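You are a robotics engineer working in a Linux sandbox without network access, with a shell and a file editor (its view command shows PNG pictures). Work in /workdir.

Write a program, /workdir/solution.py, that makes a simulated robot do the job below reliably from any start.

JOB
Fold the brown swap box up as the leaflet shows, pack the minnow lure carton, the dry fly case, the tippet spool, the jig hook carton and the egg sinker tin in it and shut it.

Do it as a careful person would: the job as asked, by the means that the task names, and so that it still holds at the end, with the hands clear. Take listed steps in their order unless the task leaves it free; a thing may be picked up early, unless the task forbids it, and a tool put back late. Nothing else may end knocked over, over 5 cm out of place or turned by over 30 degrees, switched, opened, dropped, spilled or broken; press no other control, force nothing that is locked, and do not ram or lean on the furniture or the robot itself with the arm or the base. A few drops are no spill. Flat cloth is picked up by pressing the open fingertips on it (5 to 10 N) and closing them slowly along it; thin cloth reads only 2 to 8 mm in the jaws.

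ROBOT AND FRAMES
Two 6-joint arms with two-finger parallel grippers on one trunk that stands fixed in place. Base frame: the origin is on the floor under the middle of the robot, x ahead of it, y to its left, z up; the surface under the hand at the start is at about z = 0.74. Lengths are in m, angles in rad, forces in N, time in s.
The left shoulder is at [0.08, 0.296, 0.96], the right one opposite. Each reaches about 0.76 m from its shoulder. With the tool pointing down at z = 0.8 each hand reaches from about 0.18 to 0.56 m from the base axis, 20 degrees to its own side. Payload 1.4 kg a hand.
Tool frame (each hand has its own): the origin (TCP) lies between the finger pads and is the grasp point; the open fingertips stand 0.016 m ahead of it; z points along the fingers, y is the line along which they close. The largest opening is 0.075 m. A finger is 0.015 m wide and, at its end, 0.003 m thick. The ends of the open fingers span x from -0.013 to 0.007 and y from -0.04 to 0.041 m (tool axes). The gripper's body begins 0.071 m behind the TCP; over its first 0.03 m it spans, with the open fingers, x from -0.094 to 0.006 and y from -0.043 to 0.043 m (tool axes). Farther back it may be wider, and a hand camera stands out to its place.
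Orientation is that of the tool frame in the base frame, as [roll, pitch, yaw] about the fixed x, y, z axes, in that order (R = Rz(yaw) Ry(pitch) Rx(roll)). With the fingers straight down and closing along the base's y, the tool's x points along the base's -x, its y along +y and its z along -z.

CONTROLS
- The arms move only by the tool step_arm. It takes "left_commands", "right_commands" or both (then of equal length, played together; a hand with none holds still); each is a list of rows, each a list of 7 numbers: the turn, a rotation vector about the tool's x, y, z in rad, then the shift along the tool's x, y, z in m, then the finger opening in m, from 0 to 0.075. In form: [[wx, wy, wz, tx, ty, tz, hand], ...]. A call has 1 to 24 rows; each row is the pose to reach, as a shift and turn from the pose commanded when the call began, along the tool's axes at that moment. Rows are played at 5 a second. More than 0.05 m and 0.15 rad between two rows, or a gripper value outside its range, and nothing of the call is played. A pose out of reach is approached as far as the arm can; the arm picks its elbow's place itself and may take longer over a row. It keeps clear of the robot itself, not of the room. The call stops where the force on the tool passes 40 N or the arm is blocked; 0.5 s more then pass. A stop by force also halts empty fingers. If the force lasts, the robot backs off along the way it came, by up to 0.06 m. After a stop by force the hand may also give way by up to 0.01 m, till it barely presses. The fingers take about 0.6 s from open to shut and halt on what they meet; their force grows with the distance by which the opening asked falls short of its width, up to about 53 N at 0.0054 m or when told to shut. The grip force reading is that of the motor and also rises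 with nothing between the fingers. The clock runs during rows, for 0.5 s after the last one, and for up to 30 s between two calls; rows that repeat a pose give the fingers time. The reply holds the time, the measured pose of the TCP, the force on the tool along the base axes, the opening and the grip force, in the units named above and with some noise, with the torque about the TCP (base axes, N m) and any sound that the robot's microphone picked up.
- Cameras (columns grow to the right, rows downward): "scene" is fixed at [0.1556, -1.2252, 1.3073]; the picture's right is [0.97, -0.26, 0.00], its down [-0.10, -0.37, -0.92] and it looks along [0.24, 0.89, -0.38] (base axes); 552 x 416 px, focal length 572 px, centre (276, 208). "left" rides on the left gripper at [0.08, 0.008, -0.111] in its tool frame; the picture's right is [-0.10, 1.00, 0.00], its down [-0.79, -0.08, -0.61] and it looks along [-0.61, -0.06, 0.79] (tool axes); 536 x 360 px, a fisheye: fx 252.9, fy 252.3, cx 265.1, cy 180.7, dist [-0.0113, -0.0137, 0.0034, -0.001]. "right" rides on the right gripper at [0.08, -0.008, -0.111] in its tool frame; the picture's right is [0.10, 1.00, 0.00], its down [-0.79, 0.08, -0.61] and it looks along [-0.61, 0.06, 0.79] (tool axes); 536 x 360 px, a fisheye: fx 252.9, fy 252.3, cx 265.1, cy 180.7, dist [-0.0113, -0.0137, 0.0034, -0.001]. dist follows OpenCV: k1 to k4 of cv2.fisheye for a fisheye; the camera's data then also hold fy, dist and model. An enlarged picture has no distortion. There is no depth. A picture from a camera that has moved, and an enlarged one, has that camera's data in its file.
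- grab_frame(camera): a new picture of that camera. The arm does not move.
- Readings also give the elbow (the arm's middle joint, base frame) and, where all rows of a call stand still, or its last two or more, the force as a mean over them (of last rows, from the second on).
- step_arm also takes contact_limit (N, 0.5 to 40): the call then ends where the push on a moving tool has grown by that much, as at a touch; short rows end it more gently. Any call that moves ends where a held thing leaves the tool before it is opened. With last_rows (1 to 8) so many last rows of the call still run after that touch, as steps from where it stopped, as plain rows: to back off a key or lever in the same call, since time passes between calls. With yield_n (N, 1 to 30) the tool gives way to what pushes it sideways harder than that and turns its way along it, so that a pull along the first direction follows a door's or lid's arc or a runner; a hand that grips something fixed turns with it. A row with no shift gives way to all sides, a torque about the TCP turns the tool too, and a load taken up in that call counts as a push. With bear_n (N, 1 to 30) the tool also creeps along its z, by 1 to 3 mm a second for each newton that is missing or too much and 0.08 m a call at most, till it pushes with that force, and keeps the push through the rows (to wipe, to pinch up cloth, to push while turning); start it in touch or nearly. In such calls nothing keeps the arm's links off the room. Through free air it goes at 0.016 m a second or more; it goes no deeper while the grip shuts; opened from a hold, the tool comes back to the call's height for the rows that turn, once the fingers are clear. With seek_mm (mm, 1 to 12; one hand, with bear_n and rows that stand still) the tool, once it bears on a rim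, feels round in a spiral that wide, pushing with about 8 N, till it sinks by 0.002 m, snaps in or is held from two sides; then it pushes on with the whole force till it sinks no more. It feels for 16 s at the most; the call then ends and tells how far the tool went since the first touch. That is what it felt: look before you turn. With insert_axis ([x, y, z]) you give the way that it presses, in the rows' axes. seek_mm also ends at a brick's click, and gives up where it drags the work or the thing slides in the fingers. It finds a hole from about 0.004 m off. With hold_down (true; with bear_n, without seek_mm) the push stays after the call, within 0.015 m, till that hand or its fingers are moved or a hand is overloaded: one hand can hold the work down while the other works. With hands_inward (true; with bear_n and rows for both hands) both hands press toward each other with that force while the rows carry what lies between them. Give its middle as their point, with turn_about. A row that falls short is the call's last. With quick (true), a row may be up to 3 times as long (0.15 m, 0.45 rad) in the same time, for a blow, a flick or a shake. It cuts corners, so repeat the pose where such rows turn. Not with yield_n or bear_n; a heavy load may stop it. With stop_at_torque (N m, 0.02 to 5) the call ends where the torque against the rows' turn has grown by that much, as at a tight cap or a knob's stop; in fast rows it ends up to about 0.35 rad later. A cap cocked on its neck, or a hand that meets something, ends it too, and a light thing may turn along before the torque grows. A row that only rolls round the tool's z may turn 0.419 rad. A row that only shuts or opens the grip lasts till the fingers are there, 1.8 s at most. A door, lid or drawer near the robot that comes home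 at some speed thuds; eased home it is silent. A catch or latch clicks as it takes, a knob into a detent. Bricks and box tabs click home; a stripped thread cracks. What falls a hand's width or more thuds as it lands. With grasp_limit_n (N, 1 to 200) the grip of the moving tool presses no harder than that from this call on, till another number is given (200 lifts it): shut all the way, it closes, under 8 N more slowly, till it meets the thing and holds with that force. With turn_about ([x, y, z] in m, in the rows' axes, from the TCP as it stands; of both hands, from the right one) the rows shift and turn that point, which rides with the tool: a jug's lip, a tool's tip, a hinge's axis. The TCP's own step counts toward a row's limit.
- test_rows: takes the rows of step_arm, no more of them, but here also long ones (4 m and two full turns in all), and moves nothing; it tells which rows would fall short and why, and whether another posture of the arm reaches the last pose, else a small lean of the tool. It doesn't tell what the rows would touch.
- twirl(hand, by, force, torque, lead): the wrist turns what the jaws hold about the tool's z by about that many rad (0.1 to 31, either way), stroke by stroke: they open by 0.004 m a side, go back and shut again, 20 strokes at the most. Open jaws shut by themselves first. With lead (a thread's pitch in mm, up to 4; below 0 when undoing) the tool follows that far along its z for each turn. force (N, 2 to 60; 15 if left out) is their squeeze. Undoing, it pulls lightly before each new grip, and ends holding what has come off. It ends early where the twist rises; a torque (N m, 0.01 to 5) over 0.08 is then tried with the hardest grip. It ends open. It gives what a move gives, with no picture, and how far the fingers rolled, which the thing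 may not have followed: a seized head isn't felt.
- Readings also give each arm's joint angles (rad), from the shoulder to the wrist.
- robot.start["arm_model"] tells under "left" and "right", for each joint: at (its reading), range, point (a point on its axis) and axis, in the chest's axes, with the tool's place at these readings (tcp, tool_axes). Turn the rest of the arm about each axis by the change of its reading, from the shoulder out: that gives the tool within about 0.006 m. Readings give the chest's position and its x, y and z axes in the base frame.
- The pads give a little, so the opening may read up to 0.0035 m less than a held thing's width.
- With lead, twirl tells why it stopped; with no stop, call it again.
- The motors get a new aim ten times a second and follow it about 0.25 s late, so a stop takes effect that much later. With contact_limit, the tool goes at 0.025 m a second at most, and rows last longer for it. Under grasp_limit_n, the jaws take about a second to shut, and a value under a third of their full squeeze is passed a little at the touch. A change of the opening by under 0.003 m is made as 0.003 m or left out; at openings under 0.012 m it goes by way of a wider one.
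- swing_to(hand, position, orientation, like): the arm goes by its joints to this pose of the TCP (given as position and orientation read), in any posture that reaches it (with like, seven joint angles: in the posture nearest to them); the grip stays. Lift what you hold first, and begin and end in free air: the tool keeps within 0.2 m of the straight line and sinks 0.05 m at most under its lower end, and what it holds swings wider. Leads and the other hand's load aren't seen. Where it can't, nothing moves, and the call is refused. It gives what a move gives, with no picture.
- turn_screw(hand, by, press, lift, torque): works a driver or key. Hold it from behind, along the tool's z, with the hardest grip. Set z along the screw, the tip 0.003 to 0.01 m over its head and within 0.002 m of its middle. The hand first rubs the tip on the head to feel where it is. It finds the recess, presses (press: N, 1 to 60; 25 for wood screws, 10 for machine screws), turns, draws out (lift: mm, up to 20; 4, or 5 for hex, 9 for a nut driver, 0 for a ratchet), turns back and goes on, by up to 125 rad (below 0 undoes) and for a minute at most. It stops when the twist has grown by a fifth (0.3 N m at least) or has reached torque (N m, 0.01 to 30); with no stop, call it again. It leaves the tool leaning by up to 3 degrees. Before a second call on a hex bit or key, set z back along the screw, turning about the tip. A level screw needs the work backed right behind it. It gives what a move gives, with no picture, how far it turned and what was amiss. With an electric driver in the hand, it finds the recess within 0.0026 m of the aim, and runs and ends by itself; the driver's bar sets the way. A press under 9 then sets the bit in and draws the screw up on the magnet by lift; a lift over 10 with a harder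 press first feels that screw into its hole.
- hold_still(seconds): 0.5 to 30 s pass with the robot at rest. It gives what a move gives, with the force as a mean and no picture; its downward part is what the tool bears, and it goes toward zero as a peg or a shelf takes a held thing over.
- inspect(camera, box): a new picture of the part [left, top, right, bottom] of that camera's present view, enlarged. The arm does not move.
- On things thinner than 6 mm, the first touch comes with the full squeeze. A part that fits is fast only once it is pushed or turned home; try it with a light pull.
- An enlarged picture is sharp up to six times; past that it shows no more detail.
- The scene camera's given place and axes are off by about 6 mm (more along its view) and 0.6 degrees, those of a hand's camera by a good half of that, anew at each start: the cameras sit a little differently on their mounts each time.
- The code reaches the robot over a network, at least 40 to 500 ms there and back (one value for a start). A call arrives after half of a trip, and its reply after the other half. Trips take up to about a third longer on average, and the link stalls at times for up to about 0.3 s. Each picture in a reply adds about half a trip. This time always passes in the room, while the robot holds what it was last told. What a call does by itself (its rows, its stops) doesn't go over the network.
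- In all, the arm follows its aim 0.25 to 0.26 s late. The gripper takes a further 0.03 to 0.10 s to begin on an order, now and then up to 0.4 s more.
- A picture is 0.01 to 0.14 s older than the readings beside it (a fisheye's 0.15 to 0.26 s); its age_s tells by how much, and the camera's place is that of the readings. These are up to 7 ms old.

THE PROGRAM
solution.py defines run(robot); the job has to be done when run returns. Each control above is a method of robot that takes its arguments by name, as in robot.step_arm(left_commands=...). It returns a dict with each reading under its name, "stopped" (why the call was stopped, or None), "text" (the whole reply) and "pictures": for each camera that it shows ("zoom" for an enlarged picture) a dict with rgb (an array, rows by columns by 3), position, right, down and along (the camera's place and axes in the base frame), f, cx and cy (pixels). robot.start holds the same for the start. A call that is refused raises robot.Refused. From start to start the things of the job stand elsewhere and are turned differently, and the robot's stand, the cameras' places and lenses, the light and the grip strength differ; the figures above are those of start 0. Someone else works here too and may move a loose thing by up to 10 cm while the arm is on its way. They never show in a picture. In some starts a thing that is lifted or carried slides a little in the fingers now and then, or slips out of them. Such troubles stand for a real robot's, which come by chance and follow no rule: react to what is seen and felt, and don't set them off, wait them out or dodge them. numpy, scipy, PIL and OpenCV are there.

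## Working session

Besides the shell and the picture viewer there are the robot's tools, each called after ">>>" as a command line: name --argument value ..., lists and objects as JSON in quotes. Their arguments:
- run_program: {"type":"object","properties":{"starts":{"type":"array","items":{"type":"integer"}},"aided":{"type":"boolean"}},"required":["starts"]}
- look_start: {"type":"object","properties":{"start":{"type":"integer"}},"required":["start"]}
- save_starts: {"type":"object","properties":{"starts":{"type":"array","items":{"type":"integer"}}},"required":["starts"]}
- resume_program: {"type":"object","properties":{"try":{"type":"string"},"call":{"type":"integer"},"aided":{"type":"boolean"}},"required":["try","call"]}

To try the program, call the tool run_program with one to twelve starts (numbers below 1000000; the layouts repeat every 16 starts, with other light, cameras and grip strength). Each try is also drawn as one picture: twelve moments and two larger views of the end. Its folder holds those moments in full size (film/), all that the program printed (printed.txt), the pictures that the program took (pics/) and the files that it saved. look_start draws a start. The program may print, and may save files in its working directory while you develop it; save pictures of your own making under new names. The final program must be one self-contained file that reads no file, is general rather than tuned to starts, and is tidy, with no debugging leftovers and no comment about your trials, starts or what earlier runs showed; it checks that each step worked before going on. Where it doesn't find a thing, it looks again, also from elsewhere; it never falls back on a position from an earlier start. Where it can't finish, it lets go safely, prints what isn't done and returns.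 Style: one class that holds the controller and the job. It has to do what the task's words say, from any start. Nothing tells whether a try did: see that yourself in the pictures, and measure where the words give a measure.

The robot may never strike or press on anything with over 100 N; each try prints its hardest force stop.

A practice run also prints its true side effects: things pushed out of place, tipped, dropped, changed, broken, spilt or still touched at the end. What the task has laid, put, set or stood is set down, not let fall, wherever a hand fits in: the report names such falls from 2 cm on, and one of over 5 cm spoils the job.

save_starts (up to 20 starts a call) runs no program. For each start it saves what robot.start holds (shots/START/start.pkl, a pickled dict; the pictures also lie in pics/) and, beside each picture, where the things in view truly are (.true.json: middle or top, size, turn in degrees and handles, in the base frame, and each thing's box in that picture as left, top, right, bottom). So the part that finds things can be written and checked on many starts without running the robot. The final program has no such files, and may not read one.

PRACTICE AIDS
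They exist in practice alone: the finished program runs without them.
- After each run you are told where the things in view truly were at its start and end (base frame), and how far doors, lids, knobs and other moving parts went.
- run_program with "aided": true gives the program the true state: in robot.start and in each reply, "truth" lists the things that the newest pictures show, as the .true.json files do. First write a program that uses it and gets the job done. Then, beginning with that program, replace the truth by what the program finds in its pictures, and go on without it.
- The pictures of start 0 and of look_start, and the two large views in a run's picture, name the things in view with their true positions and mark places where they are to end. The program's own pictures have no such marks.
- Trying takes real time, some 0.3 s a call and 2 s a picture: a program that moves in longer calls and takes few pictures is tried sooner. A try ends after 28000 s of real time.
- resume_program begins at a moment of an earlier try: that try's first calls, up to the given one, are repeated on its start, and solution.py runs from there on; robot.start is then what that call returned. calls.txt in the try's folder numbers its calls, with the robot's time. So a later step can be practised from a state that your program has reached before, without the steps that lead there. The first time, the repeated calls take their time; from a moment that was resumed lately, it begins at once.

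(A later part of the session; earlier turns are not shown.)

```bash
    def raise_back(self):
        """Lift the tray, get a finger under the lid's end and swing the back wall up with it."""
        def paths():
            crease = self.crease("back")
            low = crease.point + 0.25 * crease.out + 0.014 * UP
            for heading in range(90, 20, -10):
                R = self.facing(rz(heading - 90) @ rx(60) @ DOWN)

                def under(angle, force=1.5, radius=0.19):
                    tip = crease.point + radius * crease.radial(angle) - 0.004 * crease.onward(angle)
                    return pose(tip, R, 0, force * crease.onward(angle))

                yield [pose(low + 0.08 * UP, R, 0), pose(low), pose(low - 0.05 * crease.out), under(15, radius=0.2), under(25, radius=0.2),
                       *map(under, range(35, 106, 10)), *[under(angle, 0) for angle in (100, 80, 60)], under(50, 0, 0.25)]

        poses = self.approach("right", paths)
        spot, R = self.aimed("left")
        self.reach("right", poses[1], within=0.003)
        self.move("left", pose(), pose(spot + 0.035 * UP, rot(self.crease("back").axis * 0.05) @ R), step=0.01)
        self.move("right", *poses[2:5], step=0.012)
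        self.probe("right", "arc")
        self.move("left", pose(spot, R), pose(force=-18 * UP), step=0.008)
        self.move("right", *poses[5:-4], step=0.012)
        self.robot.hold_still(seconds=15)
        self.probe("right", "up")
        self.move("right", *poses[-4:], step=0.02)
        self.look("right", back=(35, 16), lid=(22, 14), flap=(-5, 3))

    def fold_back(self):
        for _ in range(3):
            self.turn_tray(0)
            self.raise_back()
            if self.angle("back") + self.angle("lid") > 30:
                return
        raise Failed("the back wall does not come up")

    def twist(self, name, paths, rest):
        """Take a wing or the flap by its faces and turn it in about its crease, so far that it stays."""
        for _ in range(4):
            self.look(back=(self.angle("back"), 3), lid=(self.angle("lid"), 3))
            poses = self.approach("right", paths)
            self.reach("right", poses[1], step=0.015, within=0.002)
            self.move("right", *[poses[2]] * 3)
            self.probe("right", "gripped")
            if self.arms["right"].gap > 0.001:
                self.move("right", *poses[3:-4], step=0.008)
                self.robot.hold_still(seconds=15)
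                self.probe("right", "twisted")
                held = self.arms["right"].gap > 0.001
                self.move("right", *poses[-4:], step=0.015)
                if held:
                    self.expect(name, rest, 2)
                    return
            else:
                self.move("right", poses[1], poses[0], step=0.015)
            self.look("right", **{name: (30, 22)})
        raise Failed("a wing or the flap does not fold")

    def wing_path(self, name, slant, lead):
        crease, start = self.crease(name, -0.043), self.angle(name) + lead
        down = unit(self.crease(name, 0.01).point - self.crease(name).point)

        def at(angle, gap, back=0.0):
            radial = crease.radial(angle)
            z = cos(slant) * down - sin(slant) * radial
            return pose(crease.point + 0.021 * radial - back * z, axes(z, np.cross(radial, z)), gap)

        wide = 0.04 + 0.0006 * lead
        return [at(start, wide, 0.08), at(start, wide), *[at(angle, 0) for angle in (*np.linspace(start, 150, 10), 120, 90)],
                at(90, 0.02), at(90, 0.02, 0.08)]

    def flap_path(self, slant, end):
        start, lid, across = max(self.angle("flap"), 5), self.angle("lid"), self.box_frame()[1][:, 0]
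        give = np.clip(self.angle("back") + lid - 44, 0, 16)

        def at(angle, gap, back=0.0, strain=0.0):
            crease = self.crease("flap", -0.02, lid=lid - give * strain)
            z = sin(slant) * across - cos(slant) * crease.radial(angle)
            return pose(crease.point + 0.013 * crease.radial(angle) - back * z, axes(z, np.cross(across, z)), gap, -1.5 * strain * crease.up)

        return [at(start, 0.045, 0.06), at(start, 0.045), *[at(start + (end - start) * t, 0, 0, min(1, 2 * t)) for t in np.linspace(0, 1, 11)],
                at(0.8 * end, 0, 0, 0.5), at(0.6 * end, 0), at(0.6 * end, 0.03), at(0.6 * end, 0.03, 0.06)]

    def fold_wings(self):
        self.turn_tray(-42)
        for name in ("wingF", "wingN"):
            self.twist(name, lambda: (self.wing_path(name, slant, lead) for lead in (0, 20, 35) for slant in (20, 10, 0)), 89)
        self.turn_tray(0)
        self.twist("flap", lambda: (self.flap_path(slant, end) for end in (115, 105, 95) for slant in (30, 40, 20)), 63)
        self.park("right")
        self.lift_off("left", 0.025)

    # ------------------------------------------------------------------ shutting

'''
new+=old[old.index('    def astride'):old.index('    def on_flap')]+'''    def on_flap(self, R, lid, flap, push=0.0, drag=0.0, off=0.0):
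        """The pose in which the shut fingers bear on the flap's outer face, the back wall being upright."""
        crease = self.crease("flap", 0, back=90, lid=lid)
        spot = crease.point + 0.02 * crease.radial(flap) - (CARD / 2 + off) * crease.onward(flap)
        return pose(spot, R, 0, -push * self.box_frame()[1][:, 1] - drag * UP, at=(0, -0.003, 0))

    def bring_lid_over(self):
        """Push the back wall upright and the lid nearly down with the right hand, while the left backs the tray."""
        def backing(force=0.0, off=0.0, rise=0.0):
            return pose(self.world((0, 0.085 + off, 0.03 + rise)), self.facing(rx(-55) @ DOWN), 0, self.facing(vec(0, -force, 0)))

        def raising(t, force=0.0, off=0.0):
            back, lid = self.angle("back"), self.angle("lid")
            crease, angle = self.crease("lid", 0, back=back + (90 - back) * t), lid + (max(40, lid) - lid) * t
            spot = crease.point + 0.057 * crease.radial(angle) - CARD / 2 * crease.onward(angle) + self.facing(vec(0, -off, 0))
            return pose(spot, self.astride(40, 0, 0).R, min(0.07, 0.02 + 0.1 * t), force * crease.onward(angle), finger=1)

        self.swing("right", raising(0, off=0.05))
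        self.approach("left", lambda: [[backing(off=0.03, rise=0.06), backing()]])
        self.reach("left", backing(off=0.012), backing(off=0.001), step=0.01)
        self.move("right", raising(0, off=0.05), raising(0, off=0.008), step=0.01)
        steps, lid = np.linspace(0, 1, 13), max(40, self.angle("lid"))
        self.together({"right": [raising(t, 3 * t) for t in steps], "left": [backing(2 * t) for t in steps]})
        self.probe("right", "raised")
        self.together({"right": [self.astride(lid + (72 - lid) * t, 3 + 1.5 * t, 2 * min(1, 3 * t)) for t in steps],
                       "left": [backing(2 + min(1, 3 * t)) for t in steps]})
        self.together({"right": [self.astride(72, 4.5, 0)] * 2, "left": [backing()] * 2})
        self.probe("right", "over")
        self.move("left", backing(off=0.025), step=0.012)

    def tuck_flap(self):
        """Bend the flap in over the front wall and take it down behind it."""
        flap, steps = self.angle("flap"), np.linspace(0, 1, 7)
        R = self.first_fit("left", ([self.on_flap(self.facing(rx(-tilt) @ ry(-pitch) @ DOWN), 72, angle, push) for angle, push in ((flap, 0), (112, 12))]
                                    for tilt, pitch in ((22, 0), (22, 15), (28, 25))))[0].R
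        self.move("left", self.on_flap(R, 72, flap, off=0.025), step=0.012)
        self.reach("left", self.on_flap(R, 72, flap, off=0.003), step=0.008)
        self.together({"right": [self.astride(72, 4.5, 10.5 * t) for t in np.linspace(0, 1, 13)],
                       "left": [self.on_flap(R, 72, flap + (112 - flap) * t, 12.5 * t) for t in np.linspace(0, 1, 13)]})
        self.probe("left", "bent")
        self.together({"right": [self.astride(72 + 9 * t, 4.5, 10.5) for t in steps],
                       "left": [self.on_flap(R, 72 + 9 * t, 112 - 7 * t, 12.5, 3) for t in steps]})
        self.probe("left", "tucked")
        self.together({"right": [self.astride(81 + 2 * t, 4.5 + 2 * t, 10.5 * (1 - t)) for t in steps],
                       "left": [self.on_flap(R, 81, 105 - 30 * t, 12.5 * max(0, 1 - 1.3 * t)) for t in steps]})
        self.move("right", self.astride(82, 2, 0))
        self.move("left", pose(self.world((0, 0.095, 0.1))), step=0.012)
        self.lift_off("right")
        self.park("right")

    def shut(self):
        for _ in range(3):
            self.look(back=(self.angle("back"), 3), lid=(self.angle("lid"), 3))
            self.bring_lid_over()
            self.tuck_flap()
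            self.look("left", back=(86, 2), lid=(80, 8), flap=(85, 9))
            if self.angle("back") + self.angle("lid") > 168:
                self.press("left", (0, 0.068, 0.046), [lean(0, tilt) for tilt in (5, 20, 35)], 7, 0.018)
                self.robot.hold_still(seconds=20)
                self.probe("left", "home")
                self.lift_off("left")
                self.look("left", back=(88, 1.5), lid=(91, 3), flap=(87, 1))
                self.park("left")
                if abs(self.angle("back") + self.angle("lid") - 180) < 4:
                    return
            self.park("left")
            self.look(back=(60, 12), lid=(50, 14), flap=(68, 3))
        raise Failed("the lid does not stay shut")
'''
open('/workdir/src/d_lid.py','w').write(new)
E
cat > exp/f1.py <<'E'
def main(b):
    b.find(); b.remark('home', b.home)
    for k in STEPS[STEPS.index(getattr(b, 'next', STEPS[0])):]:
        getattr(b, k)()
E
python3 - <<'E'
s=open('/workdir/dev/harness.py').read()
a=s.index('    def line(s'); b=s.index('    def rec(s')
s=s[:a]+s[b:]
a=s.index('    def fit_box(s'); b=s.index('    def view(s')
s=s[:a]+'''    def match(s, views, span):
        tag = '%04d' % s.robot.n; x0 = s.x.copy()
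        pickle.dump(dict(views=[{k: v for k, v in view.__dict__.items() if k not in ('rgb', 'edges')} for view in views], x=s.x, P=s.P, truth=s.robot.truth, n=s.robot.n, arms=s.arms, span=span), open('m_%s_%d.pkl' % (tag, span * 1000), 'wb'))
        s.counts = []; r = BoxPacker.match(s, views, span)
        for view in views: cv2.imwrite('o_%s_%s.jpg' % (tag, view.camera), overlay(s, view))
        T = {TN[k]: t['now'] for k, t in s.robot.truth.items() if k in TN and t['n'] >= s.robot.n - 2}
        d = s.x - x0
        log('  look', tag, '%.2f' % r, ' '.join('%d/%d' % tuple(c) for c in s.counts[-len(views):]), 'span %d' % (span * 1000) if span > .02 else '', 'd %.0f %.0f %.0f' % (d[0] * 1e3, d[1] * 1e3, np.degrees(d[5])), 'at %.0f %.0f %.0f' % (s.x[0] * 1e3, s.x[1] * 1e3, np.degrees(s.x[5])),
            ' '.join('%s %.0f/%s' % (k, s.angle(k), '%.0f' % T[k] if k in T else '?') for k in NAMES[1:] if abs(s.angle(k) - T.get(k, s.angle(k))) > 4 or abs(d[6 + NAMES.index(k)]) > .035))
        return r
    def fit_box(s, view, least=.5):
        c = BoxPacker.fit_box(s, view, least); s.__dict__.setdefault('counts', []).append(c)
        if least > .6: log('  fit', s.robot.n, view.camera, c)
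        return c
'''+s[b:]
s=s.replace("s.__dict__.setdefault('easel', vec(.59, 0, TABLE)); s.__dict__.setdefault('goods_from', .1)","s.__dict__.setdefault('home', vec(.4, -.09, TABLE)); s.__dict__.setdefault('clicked', False)")
open('/workdir/dev/harness.py','w').write(s)
open('/workdir/dev/common.py','w').write('''
TN = {'front wall': 'front', 'wall top': 'top', 'inner wall': 'inner', 'back wall': 'back', 'lid': 'lid', 'lid flap': 'flap'}
for _a, _k in (('right', 'N'), ('left', 'F')):
    TN.update({_a + ' side': 'side' + _k, _a + ' front ear': 'fear' + _k, _a + ' back ear': 'bear' + _k, _a + ' lid wing': 'wing' + _k})
def _probe(s, hand, tag):
    s.show(hand, tag)
    if tag in SNAPS: s.snap(tag, s.local(s.tool(hand)[0]), .15)
Dev.probe = _probe
def _trace(s, h, force):
    a = s.arms[h]
    log('  >', s.robot.n, (s.local(s.finger(h, -1)) * 1e3).round(), 'miss', (s.miss(h) * 1e3).round(), 'ff', force.round(1), 'gap', a.gap, s.robot.last[h + '_grip_force'])
Dev.trace = _trace
Dev.remark = lambda s, *a: None if a[0] == 'fit' and a[2] == 0 and a[3] > 0 else log('  remark', *a)
STEPS = ['find', 'fold_sides', 'fold_ears', 'fold_front', 'fold_back', 'fold_wings', 'pack', 'shut']
def steps(b, last='shut', skip=()):
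    for k in STEPS[getattr(b, 'done', 0):STEPS.index(last) + 1]:
        log('=====', k)
        if k not in skip: getattr(b, k)()
        b.done = STEPS.index(k) + 1; b.mark(k)
''')
open('/workdir/exp/f1.py','w').write('''SNAPS = ('under', 'upright', 'squeeze', 'arc', 'up', 'bent', 'tucked', 'home')
def main(b):
    steps(b, skip=['pack'])
''')
s=open('/workdir/dry.py').read()
a=s.index('f=Fake()')
s=s[:a]+'''f=Fake(); b=M['Dev'](f); f.bind(b); b.dry=True
G=M['main'].__globals__; Dev=M['Dev']
def look(*hands,**creases):
    good=dict(side=88,fear=86,bear=86,back=45,lid=13)
    for k,(a,sp) in creases.items():
        if k[:4]=='side' and a<30 or k[:4] in('fear','bear') and a<0 or k in('back','lid') and (sp<=3 or a>70): b.expect(k,a,1)
        else: b.expect(k,good.get(k[:4],a),1)
b.look=look; b.settle=lambda *a,**k:None; b.mark=lambda n:None; b.probe=lambda *a:None; b.trace=lambda *a:None
b.fit=lambda *a:None if hasattr(b,'found') else Dev.fit(b,*a)
def fb(v,l=.5): return np.array([100,100]) if hasattr(b,'found') else Dev.fit_box(b,v,l)
b.fit_box=fb; b.fit=lambda *a: None if hasattr(b,'found') else Dev.fit(b,*a)
def find(): Dev.find(b); b.found=1; G['log']('home',b.home.round(3))
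b.find=find
def lock(R): Dev.lock_front(b,R); b.clicked=True
b.lock_front=lock
note=b.note
def note2(r):
    for h,a in b.arms.items():
        if a.wrench.any(): a.q=a.q_aim.copy()
        if a.gap==0: a.gap=.0022 if h=='right' else .009
b.note=note2
try: M['main'](b); print('dry ok',b.robot.n,'calls',round(f.t),'s')
except Exception as e:
    import traceback; print('FAIL',e,[(t.name,t.lineno) for t in traceback.extract_tb(e.__traceback__)][2:])
'''
open('/workdir/dry.py','w').write(s)
E
python3 mk.py exp/f1.py && time python3 dry.py 15; cat /tmp/dry/log.txt
```

```text
FAIL the lid does not stay shut [('steps', 1695), ('shut', 1580)]
===== find
  fit 0 right [202. 202.]
  fit 0 scene [219. 221.]
home [ 0.396 -0.087  0.74 ]
===== fold_sides
  remark fit right 1 0.037
  remark fit right 1 0.037
  remark fit right 1 0.038
  remark fit right 1 0.038
  remark fit left 0 -0.007
  remark fit left 0 -0.007
  remark fit right 1 0.013
  remark fit right 1 0.013
  remark fit right 1 0.001
  remark fit right 1 0.002
===== fold_ears
  remark fit left 1 0.003
  remark fit left 1 0.003
  remark fit left 2 0.015
  remark fit left 2 0.015
===== fold_front
  remark fit left 2 0.005
  remark fit left 2 0.005
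===== fold_back
  remark fit right 3 0.006
  remark fit right 3 0.006
===== fold_wings
  remark fit right 8 -0.004
  remark fit right 8 -0.003
===== pack
===== shut
real	0m5.353s
user	0m4.884s
sys	0m0.194s
```

```bash
cd /workdir && wc -l src/*.py dev/*.py && ls runs | tail -5
```

```text
  325 src/a_geo.py
  705 src/b_core.py
  360 src/c_fold.py
  190 src/d_lid.py
   19 dev/common.py
   95 dev/harness.py
 1694 total
045_start15
046_start15
047_start15
048_start15
049_start15
```

```bash
cd /workdir && cat src/a_geo.py
```

```text
"""Fold a flat mailer blank into a box, pack five goods into it and shut it."""
import itertools
import math
from types import SimpleNamespace

import cv2
import numpy as np
from scipy import ndimage
from scipy.sparse.csgraph import dijkstra
from scipy.spatial import cKDTree
from scipy.spatial.transform import Rotation

HANDS = ("left", "right")
OTHER = {"left": "right", "right": "left"}
JOINTS = [0, 1, 3, 4, 5, 6]
TABLE = 0.74
CARD = 0.003
TIP = 0.016
OPEN = 0.075
DOWN = np.diag([-1.0, 1.0, -1.0])
UP = np.array([0.0, 0.0, 1.0])
STIFFNESS = np.array([80.0, 80.0, 80.0, 10.0, 10.0, 10.0])


def vec(*v):
    return np.array(v, float)


PARK = {"left": vec(0.3, 0.4, 0.98), "right": vec(0.3, -0.45, 0.98)}
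PLATFORM = np.array([[-0.3, -0.43, 0.79], [0.165, 0.43, 0.862]])
EASEL = vec(0.84, 0, -0.54)
FINGER_BALLS = 14


def unit(v):
    return v / (np.linalg.norm(v, axis=-1, keepdims=True) + 1e-12)


def rot(v):
    return cv2.Rodrigues(np.asarray(v, float))[0]


def unrot(R):
    return Rotation.from_matrix(R).as_rotvec()


def rx(deg):
    return rot((math.radians(deg), 0, 0))


def ry(deg):
    return rot((0, math.radians(deg), 0))


def rz(deg):
    return rot((0, 0, math.radians(deg)))


def sin(deg):
    return math.sin(math.radians(deg))


def cos(deg):
    return math.cos(math.radians(deg))


def pose(p=None, R=None, gap=None, force=(0, 0, 0), finger=0, at=(0, 0, 0)):
    """A place for the middle between the fingertips, or for one of them, and the force to push with there."""
    return SimpleNamespace(p=p, R=R, gap=gap, force=np.asarray(force, float), finger=finger, at=np.asarray(at, float))


def axes(z, y):
    """Tool axes with the fingers along z, closing as nearly along y as they can."""
    z = unit(np.asarray(z, float))
    y = unit(y - z * (z @ y))
    return np.c_[np.cross(y, z), y, z]


def lean(heading, tilt, roll=0):
    """Tool axes: fingers down, rolled about the vertical, then tipped so that they point toward a heading."""
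    return rz(heading) @ ry(-tilt) @ rz(roll - heading) @ DOWN


def squared(M):
    """The rotation nearest to a matrix of rounded axes."""
    u, _, vt = np.linalg.svd(np.asarray(M, float))
    return u @ vt


def project(pic, Q):
    """Pixels of points that are given in the camera's own axes."""
    f, fy = pic["f"], pic.get("fy", pic["f"])
    if pic.get("model") == "fisheye":
        r = np.hypot(Q[..., 0], Q[..., 1]) + 1e-12
        th = np.arctan2(r, Q[..., 2])
        k, t2 = pic["dist"], np.minimum(th, 1.5) ** 2
        s = th * (1 + t2 * (k[0] + t2 * (k[1] + t2 * (k[2] + t2 * k[3])))) / r
    else:
        s = 1 / np.maximum(Q[..., 2], 1e-4)
    return np.stack([pic["cx"] + f * Q[..., 0] * s, pic["cy"] + fy * Q[..., 1] * s], -1)


def sample(image, uv):
    """Bilinear values of a float image at an n x m x 2 array of pixels."""
    uv = uv.astype(np.float32)
    return cv2.remap(image, uv[..., 0], uv[..., 1], cv2.INTER_LINEAR, borderMode=cv2.BORDER_REPLICATE)


def blank_panels():
    """The blank lying flat, in the box frame: +y is the front wall, -y the lid, N and F the near and far side."""
    panels = {}

    def add(name, parent, pivot, axis, outline):
        panels[name] = SimpleNamespace(parent=parent, pivot=vec(*pivot, 1.5) / 1000, axis=vec(*axis),
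                                       outline=np.array(outline, float) / 1000)

    def both(*half):
        return list(half) + [(-x, y) for x, y in half[::-1]]

    add("base", None, (0, 0), (1, 0, 0), both((101.5, -81.5), (101.5, -79), (101.5, 78), (101.5, 81.5)))
    add("front", "base", (0, 81.5), (1, 0, 0), both((101.5, 81.5), (102.5, 88), (102.5, 124.3), (98.7, 124.3)))
    add("top", "front", (0, 124.3), (1, 0, 0), both((98.7, 124.3), (98.7, 131.2)))
    add("inner", "top", (0, 131.2), (1, 0, 0),
        both((98.7, 131.2), (95.8, 173), (73, 173), (71, 176), (41, 176), (39, 173)))
    add("back", "base", (0, -81.5), (-1, 0, 0), both((97.3, -125), (101.5, -125), (101.5, -81.5)))
    add("lid", "back", (0, -125), (-1, 0, 0),
        both((91.8, -278.5), (97.3, -278.5), (97.3, -270), (97.3, -130), (97.3, -125)))
    add("flap", "lid", (0, -278.5), (-1, 0, 0), both((80.7, -311.6), (91.8, -278.5)))
    for s, k in ((1, "F"), (-1, "N")):
        def own(*points):
            return [(s * x, y) for x, y in points][::s]

        add("side" + k, "base", (s * 101.5, 0), (0, -s, 0),
            own((101.5, -79), (104.8, -79), (142.6, -79), (144.5, -79), (144.5, 78), (142.6, 78), (104.8, 78),
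                (101.5, 78)))
        add("fear" + k, "side" + k, (s * 124, 78), (1, 0, 0),
            own((104.8, 78), (142.6, 78), (142.6, 114.7), (132.5, 134.7), (104.8, 134.7)))
        add("bear" + k, "side" + k, (s * 124, -79), (-1, 0, 0),
            own((104.8, -128.3), (132.5, -128.3), (142.6, -108.3), (142.6, -79), (104.8, -79)))
        add("wing" + k, "lid", (s * 97.3, -200), (0, -s, 0),
            own((97.3, -270), (132, -257), (132, -168.5), (125, -154.5), (117.3, -143.5), (108.7, -134.2),
                (97.3, -130)))
    return panels


PANELS = blank_panels()
NAMES = list(PANELS)


def panel_frames(angles):
    """Turn and shift of each panel from flat to folded, for crease angles (rad) in the order of NAMES."""
    frames = {"base": (np.eye(3), np.zeros(3))}
    for name, angle in zip(NAMES[1:], angles[1:]):
        panel = PANELS[name]
        R, t = frames[panel.parent]
        r = rot(panel.axis * angle)
        frames[name] = (R @ r, t + R @ (panel.pivot - r @ panel.pivot))
    return frames


def rim_samples():
    """Points along every panel's outline, with the outward direction, the panel, and the crease there (0: cut edge)."""
    edges = {tuple(np.r_[a, b].round(4)): i for i, panel in enumerate(PANELS.values())
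             for a, b in zip(panel.outline, np.roll(panel.outline, -1, 0))}
    rows = []
    for (x0, y0, x1, y1), i in edges.items():
        length, twin = math.hypot(x1 - x0, y1 - y0), edges.get((x1, y1, x0, y0))
        if length > 0.008:
            for t in np.linspace(0.003, length - 0.003, max(2, int(length / 0.005))) / length:
                rows.append(([x0 + (x1 - x0) * t, y0 + (y1 - y0) * t, CARD / 2], [(y1 - y0) / length, (x0 - x1) / length, 0],
                             i, 0 if twin is None else max(i, twin)))
    return SimpleNamespace(**dict(zip(("point", "outward", "panel", "crease"), map(np.array, zip(*rows)))))


def panel_map():
    """The number of the panel at each half millimetre of the flat blank."""
    labels = np.full((800, 1400), -1, np.int16)
    for i, panel in enumerate(PANELS.values()):
        cv2.fillPoly(labels, [np.round(panel.outline[:, ::-1] * 2000 + (700, 400)).astype(np.int32)], i)
    return labels


def ancestry():
    """Which creases move which panel."""
    table = np.zeros((len(NAMES), len(NAMES)))
    for i, name in enumerate(NAMES[1:], 1):
        table[i] = table[NAMES.index(PANELS[name].parent)]
        table[i, i] = 1
    return table


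def face_samples():
    """Points all over the flat blank, and their panels."""
    rows, columns = np.mgrid[:800:24, :1400:24].reshape(2, -1)
    panel = np.r_[PANEL_MAP[rows, columns], RIM.panel[::2]]
    point = np.r_[np.c_[rows / 2000 - 0.2, columns / 2000 - 0.35, np.full(len(rows), CARD / 2)], RIM.point[::2]]
    return SimpleNamespace(point=point[panel >= 0], panel=panel[panel >= 0])


RIM, PANEL_MAP, ANCESTRY = rim_samples(), panel_map(), ancestry()
FACES = face_samples()


def cast(turns, shifts, eye, targets):
    """How far along the rays to some targets (1 at the target) each panel is met first; infinite where it isn't."""
    start = np.einsum("pji,pj->pi", turns, eye - shifts)[:, None]
    way = (targets - eye) @ turns
    first = np.full(way.shape[:2], np.inf)
    for level in (0.0002, CARD / 2, CARD - 0.0002):
        t = (level - start[..., 2]) / np.where(np.abs(way[..., 2]) < 1e-9, 1e-9, way[..., 2])
        cell = np.clip((start[..., :2] + t[..., None] * way[..., :2]) * 2000 + (400.5, 700.5), 0, (799, 1399)).astype(int)
        met = (PANEL_MAP[cell[..., 0], cell[..., 1]] == np.arange(len(turns))[:, None]) & (t > 0)
        first = np.where(met, np.minimum(first, t), first)
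    return first


def finger_parts(gap):
    """Convex pieces of the gripper in the tool frame, as corner points."""
    cuts = [(0.016, -0.006, 0.0025), (-0.012, -0.03, 0.0074), (-0.033, -0.05, 0.016), (-0.052, -0.08, 0.024),
            (-0.068, -0.094, 0.024)]
    parts = [np.array([[x, s * (gap / 2 + y), z] for z, x0, t in pair for x in (x0, 0.006) for y in (0, t)])
             for s in (1, -1) for pair in zip(cuts, cuts[1:])]
    return parts + [np.array([[x, y, z] for x in (-0.094, 0.008) for y in (-0.043, 0.043) for z in (-0.064, -0.1)])]


def fingertip(depth):
    """Corners of the end of the shut fingers, from the middle of their tips back to a depth, in tool axes."""
    thick = 0.003 + 0.17 * depth
    return np.array([[x, s * y, z] for x, y, z in ((.006, .003, 0), (-.006, .003, 0), (.006, thick, -depth),
                                                   (-.006 - .8 * depth, thick, -depth)) for s in (1, -1)])


def finger_outline(gap):
    """Points, tangents and outward directions of the open fingers' silhouette as the hand camera sees it."""
    rows = []
    for s in (1, -1):
        for z in (13, 10, 6, 2, -2, -6, -10, -16, -22, -28, -34, -40):
            slope = 0.178 if z > -12 else 0.418
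            rows.append(([6, s * (gap * 500 + 7.4 - slope * (z + 12)), z], [0, -s * slope, 1], [0, s, 0]))
        for z, inset in ((14, .49), (10, .45), (6, .38), (2, .34), (-3, .51), (-8, .74), (-14, 1.08), (-20, 1.56)):
            x = np.interp(z, [-33, -13, 16], [-50, -30, -6])
            rows.append(([x, s * (gap * 500 + inset), z], [0.85, 0, 1], [0, -s, 0]))
        rows += [([5, s * (gap * 500 + 1), 15.75], [0, 1, 0], [0, 0, 1])] * 3
    return [np.array(part, float) / 1000 for part in zip(*rows)]


def arm_balls(arm, q, gap):
    """Centres and radii of balls that cover the gripper, the wrist and the forearm."""
    p, R, points, _ = forward(arm, q)
    half = gap / 2
    hand = [(x, s * (half + y), z, r) for s in (1, -1) for x, y, z, r in (
        (0, .002, .012, .006), (-.008, .003, -.004, .013), (-.002, .007, -.03, .011), (-.028, .007, -.03, .016),
        (-.008, .011, -.052, .016), (-.04, .011, -.052, .016), (-.07, .011, -.058, .016))]
    hand += [(x, y, -.083, .023) for x in (-.075, -.044, -.01) for y in (-.028, 0, .028)]
    hand += [(-.044, 0, z, .036) for z in (-.125, -.16, -.195)] + [(.01, 0, -.125, .02), (.05, 0, -.13, .02), (.09, 0, -.125, .03)]
    hand = np.array(hand)
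    links = [points[i] + (points[i + 1] - points[i]) * t for i, n in ((2, 6), (3, 2), (4, 1)) for t in np.arange(1, n + 1) / n]
    return np.r_[p + hand[:, :3] @ R.T, links], np.r_[hand[:, 3], [0.042] * len(links)]


def shoulder_balls(arm):
    """Centres and radii of balls that cover an arm's foot and upper arm."""
    points = forward(arm, arm.q)[2]
    return np.r_[np.linspace(points[0] * (1, 1, 0) + PLATFORM[1, 2] * UP, points[1], 3), np.linspace(*points[1:3], 6)], np.full(9, 0.058)


def camera_mount(hand):
    s = 1 if hand == "left" else -1
    z, x = vec(-0.6088, -0.0598 * s, 0.791), vec(-0.0976 * s, 0.9952, 0)
    return vec(0.081, 0.0083 * s, -0.1107), squared(np.c_[x, np.cross(z, x), z])


def forward(arm, q):
    """TCP, tool axes, and a point and the axis of each joint."""
    R, t, points, axes = np.eye(3), np.zeros(3), np.empty((6, 3)), np.empty((6, 3))
    for i in range(6):
        points[i], axes[i] = R @ arm.points[i] + t, R @ arm.axes[i]
        R = R @ rot(arm.axes[i] * (q[i] - arm.at[i]))
        t = points[i] - R @ arm.points[i]
    return R @ arm.tcp + t, R @ arm.tool, points, axes


def rest_pose(arm):
    """Note where an arm's parts lie with all joints at zero."""
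    tcp, arm.rest_tool, arm.rest_points, arm.rest_axes = forward(arm, np.zeros(6))
    arm.wrist = (vec(arm.rest_points[5, 0], arm.rest_points[4, 1], arm.rest_points[5, 2]) - tcp) @ arm.rest_tool


def inverse(arm, p, R):
    """Joint angles for a pose, and the room left to the joints' limits in rad (below 0: out of reach)."""
    side = np.sign(arm.rest_axes[0, 2])
    wrist = p + R @ arm.wrist - arm.rest_points[0]
    heading = math.atan2(wrist[1], wrist[0])
    M = rot((0, 0, -heading)) @ R @ arm.rest_tool.T
    yaw = math.acos(np.clip(M[1, 1], -1, 1))
    pitch, roll = math.atan2(side * M[0, 1], side * M[2, 1]) % (2 * math.pi), math.atan2(side * M[1, 0], -side * M[1, 2])
    shoulder, upper, fore, palm = np.diff(arm.rest_points[[0, 1, 2, 3, 5]], axis=0)[:, [0, 2]]
    out = math.hypot(wrist[0], wrist[1]) - shoulder[0] - palm[1] * math.sin(pitch)
    rise = wrist[2] - shoulder[1] - palm[1] * math.cos(pitch)
    a, b = upper[1], math.hypot(*fore)
    fold = (out * out + rise * rise - a * a - b * b) / (2 * a * b)
    bend = math.acos(np.clip(fold, -1, 1))
    lift = math.atan2(out, rise) - math.atan2(b * math.sin(bend), a + b * math.cos(bend))
    elbow = bend - math.atan2(*fore)
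    q = vec(side * heading, lift, elbow, pitch - lift - elbow, yaw, roll)
    return q, min((q - arm.low).min(), (arm.high - q).min(), 2 * (0.985 - fold))


def error_terms(arm, q, slack):
    """How the true joint angles depend on the unknown offsets, sag and backlash of an arm."""
    p, R, points, axes = forward(arm, q)
    masses = vec(1.1, 0.7, 0.45, 0.4, 0.65)
    centres = np.array([(points[1] + points[2]) / 2, (points[2] + points[3]) / 2, points[4], points[5],
                        p + R @ vec(-0.04, 0, -0.1)])
    load = vec(0, *(9.81 * np.cross(UP, axes[j]) @ (masses[j - 1:] @ (centres[j - 1:] - points[j]))
                    for j in range(1, 5)), 0)
    return np.c_[np.eye(6), np.diag(load)[:, 1:5], np.diag(np.tanh(load / 0.1))[:, 3:5], np.diag(slack)]


# Layout of the estimated state: the box's shift and turn, its creases, the scene camera, and for each arm
# its joint errors, the shift of its foot and the turn and shift of its camera.
BOX, FOLDS, SCENE = slice(0, 6), slice(6, 21), slice(21, 27)
ARM = {hand: SimpleNamespace(joints=slice(i, i + 18), foot=slice(i + 18, i + 21), mount=slice(i + 21, i + 27))
       for hand, i in zip(HANDS, (27, 54))}
STATES = 81
```

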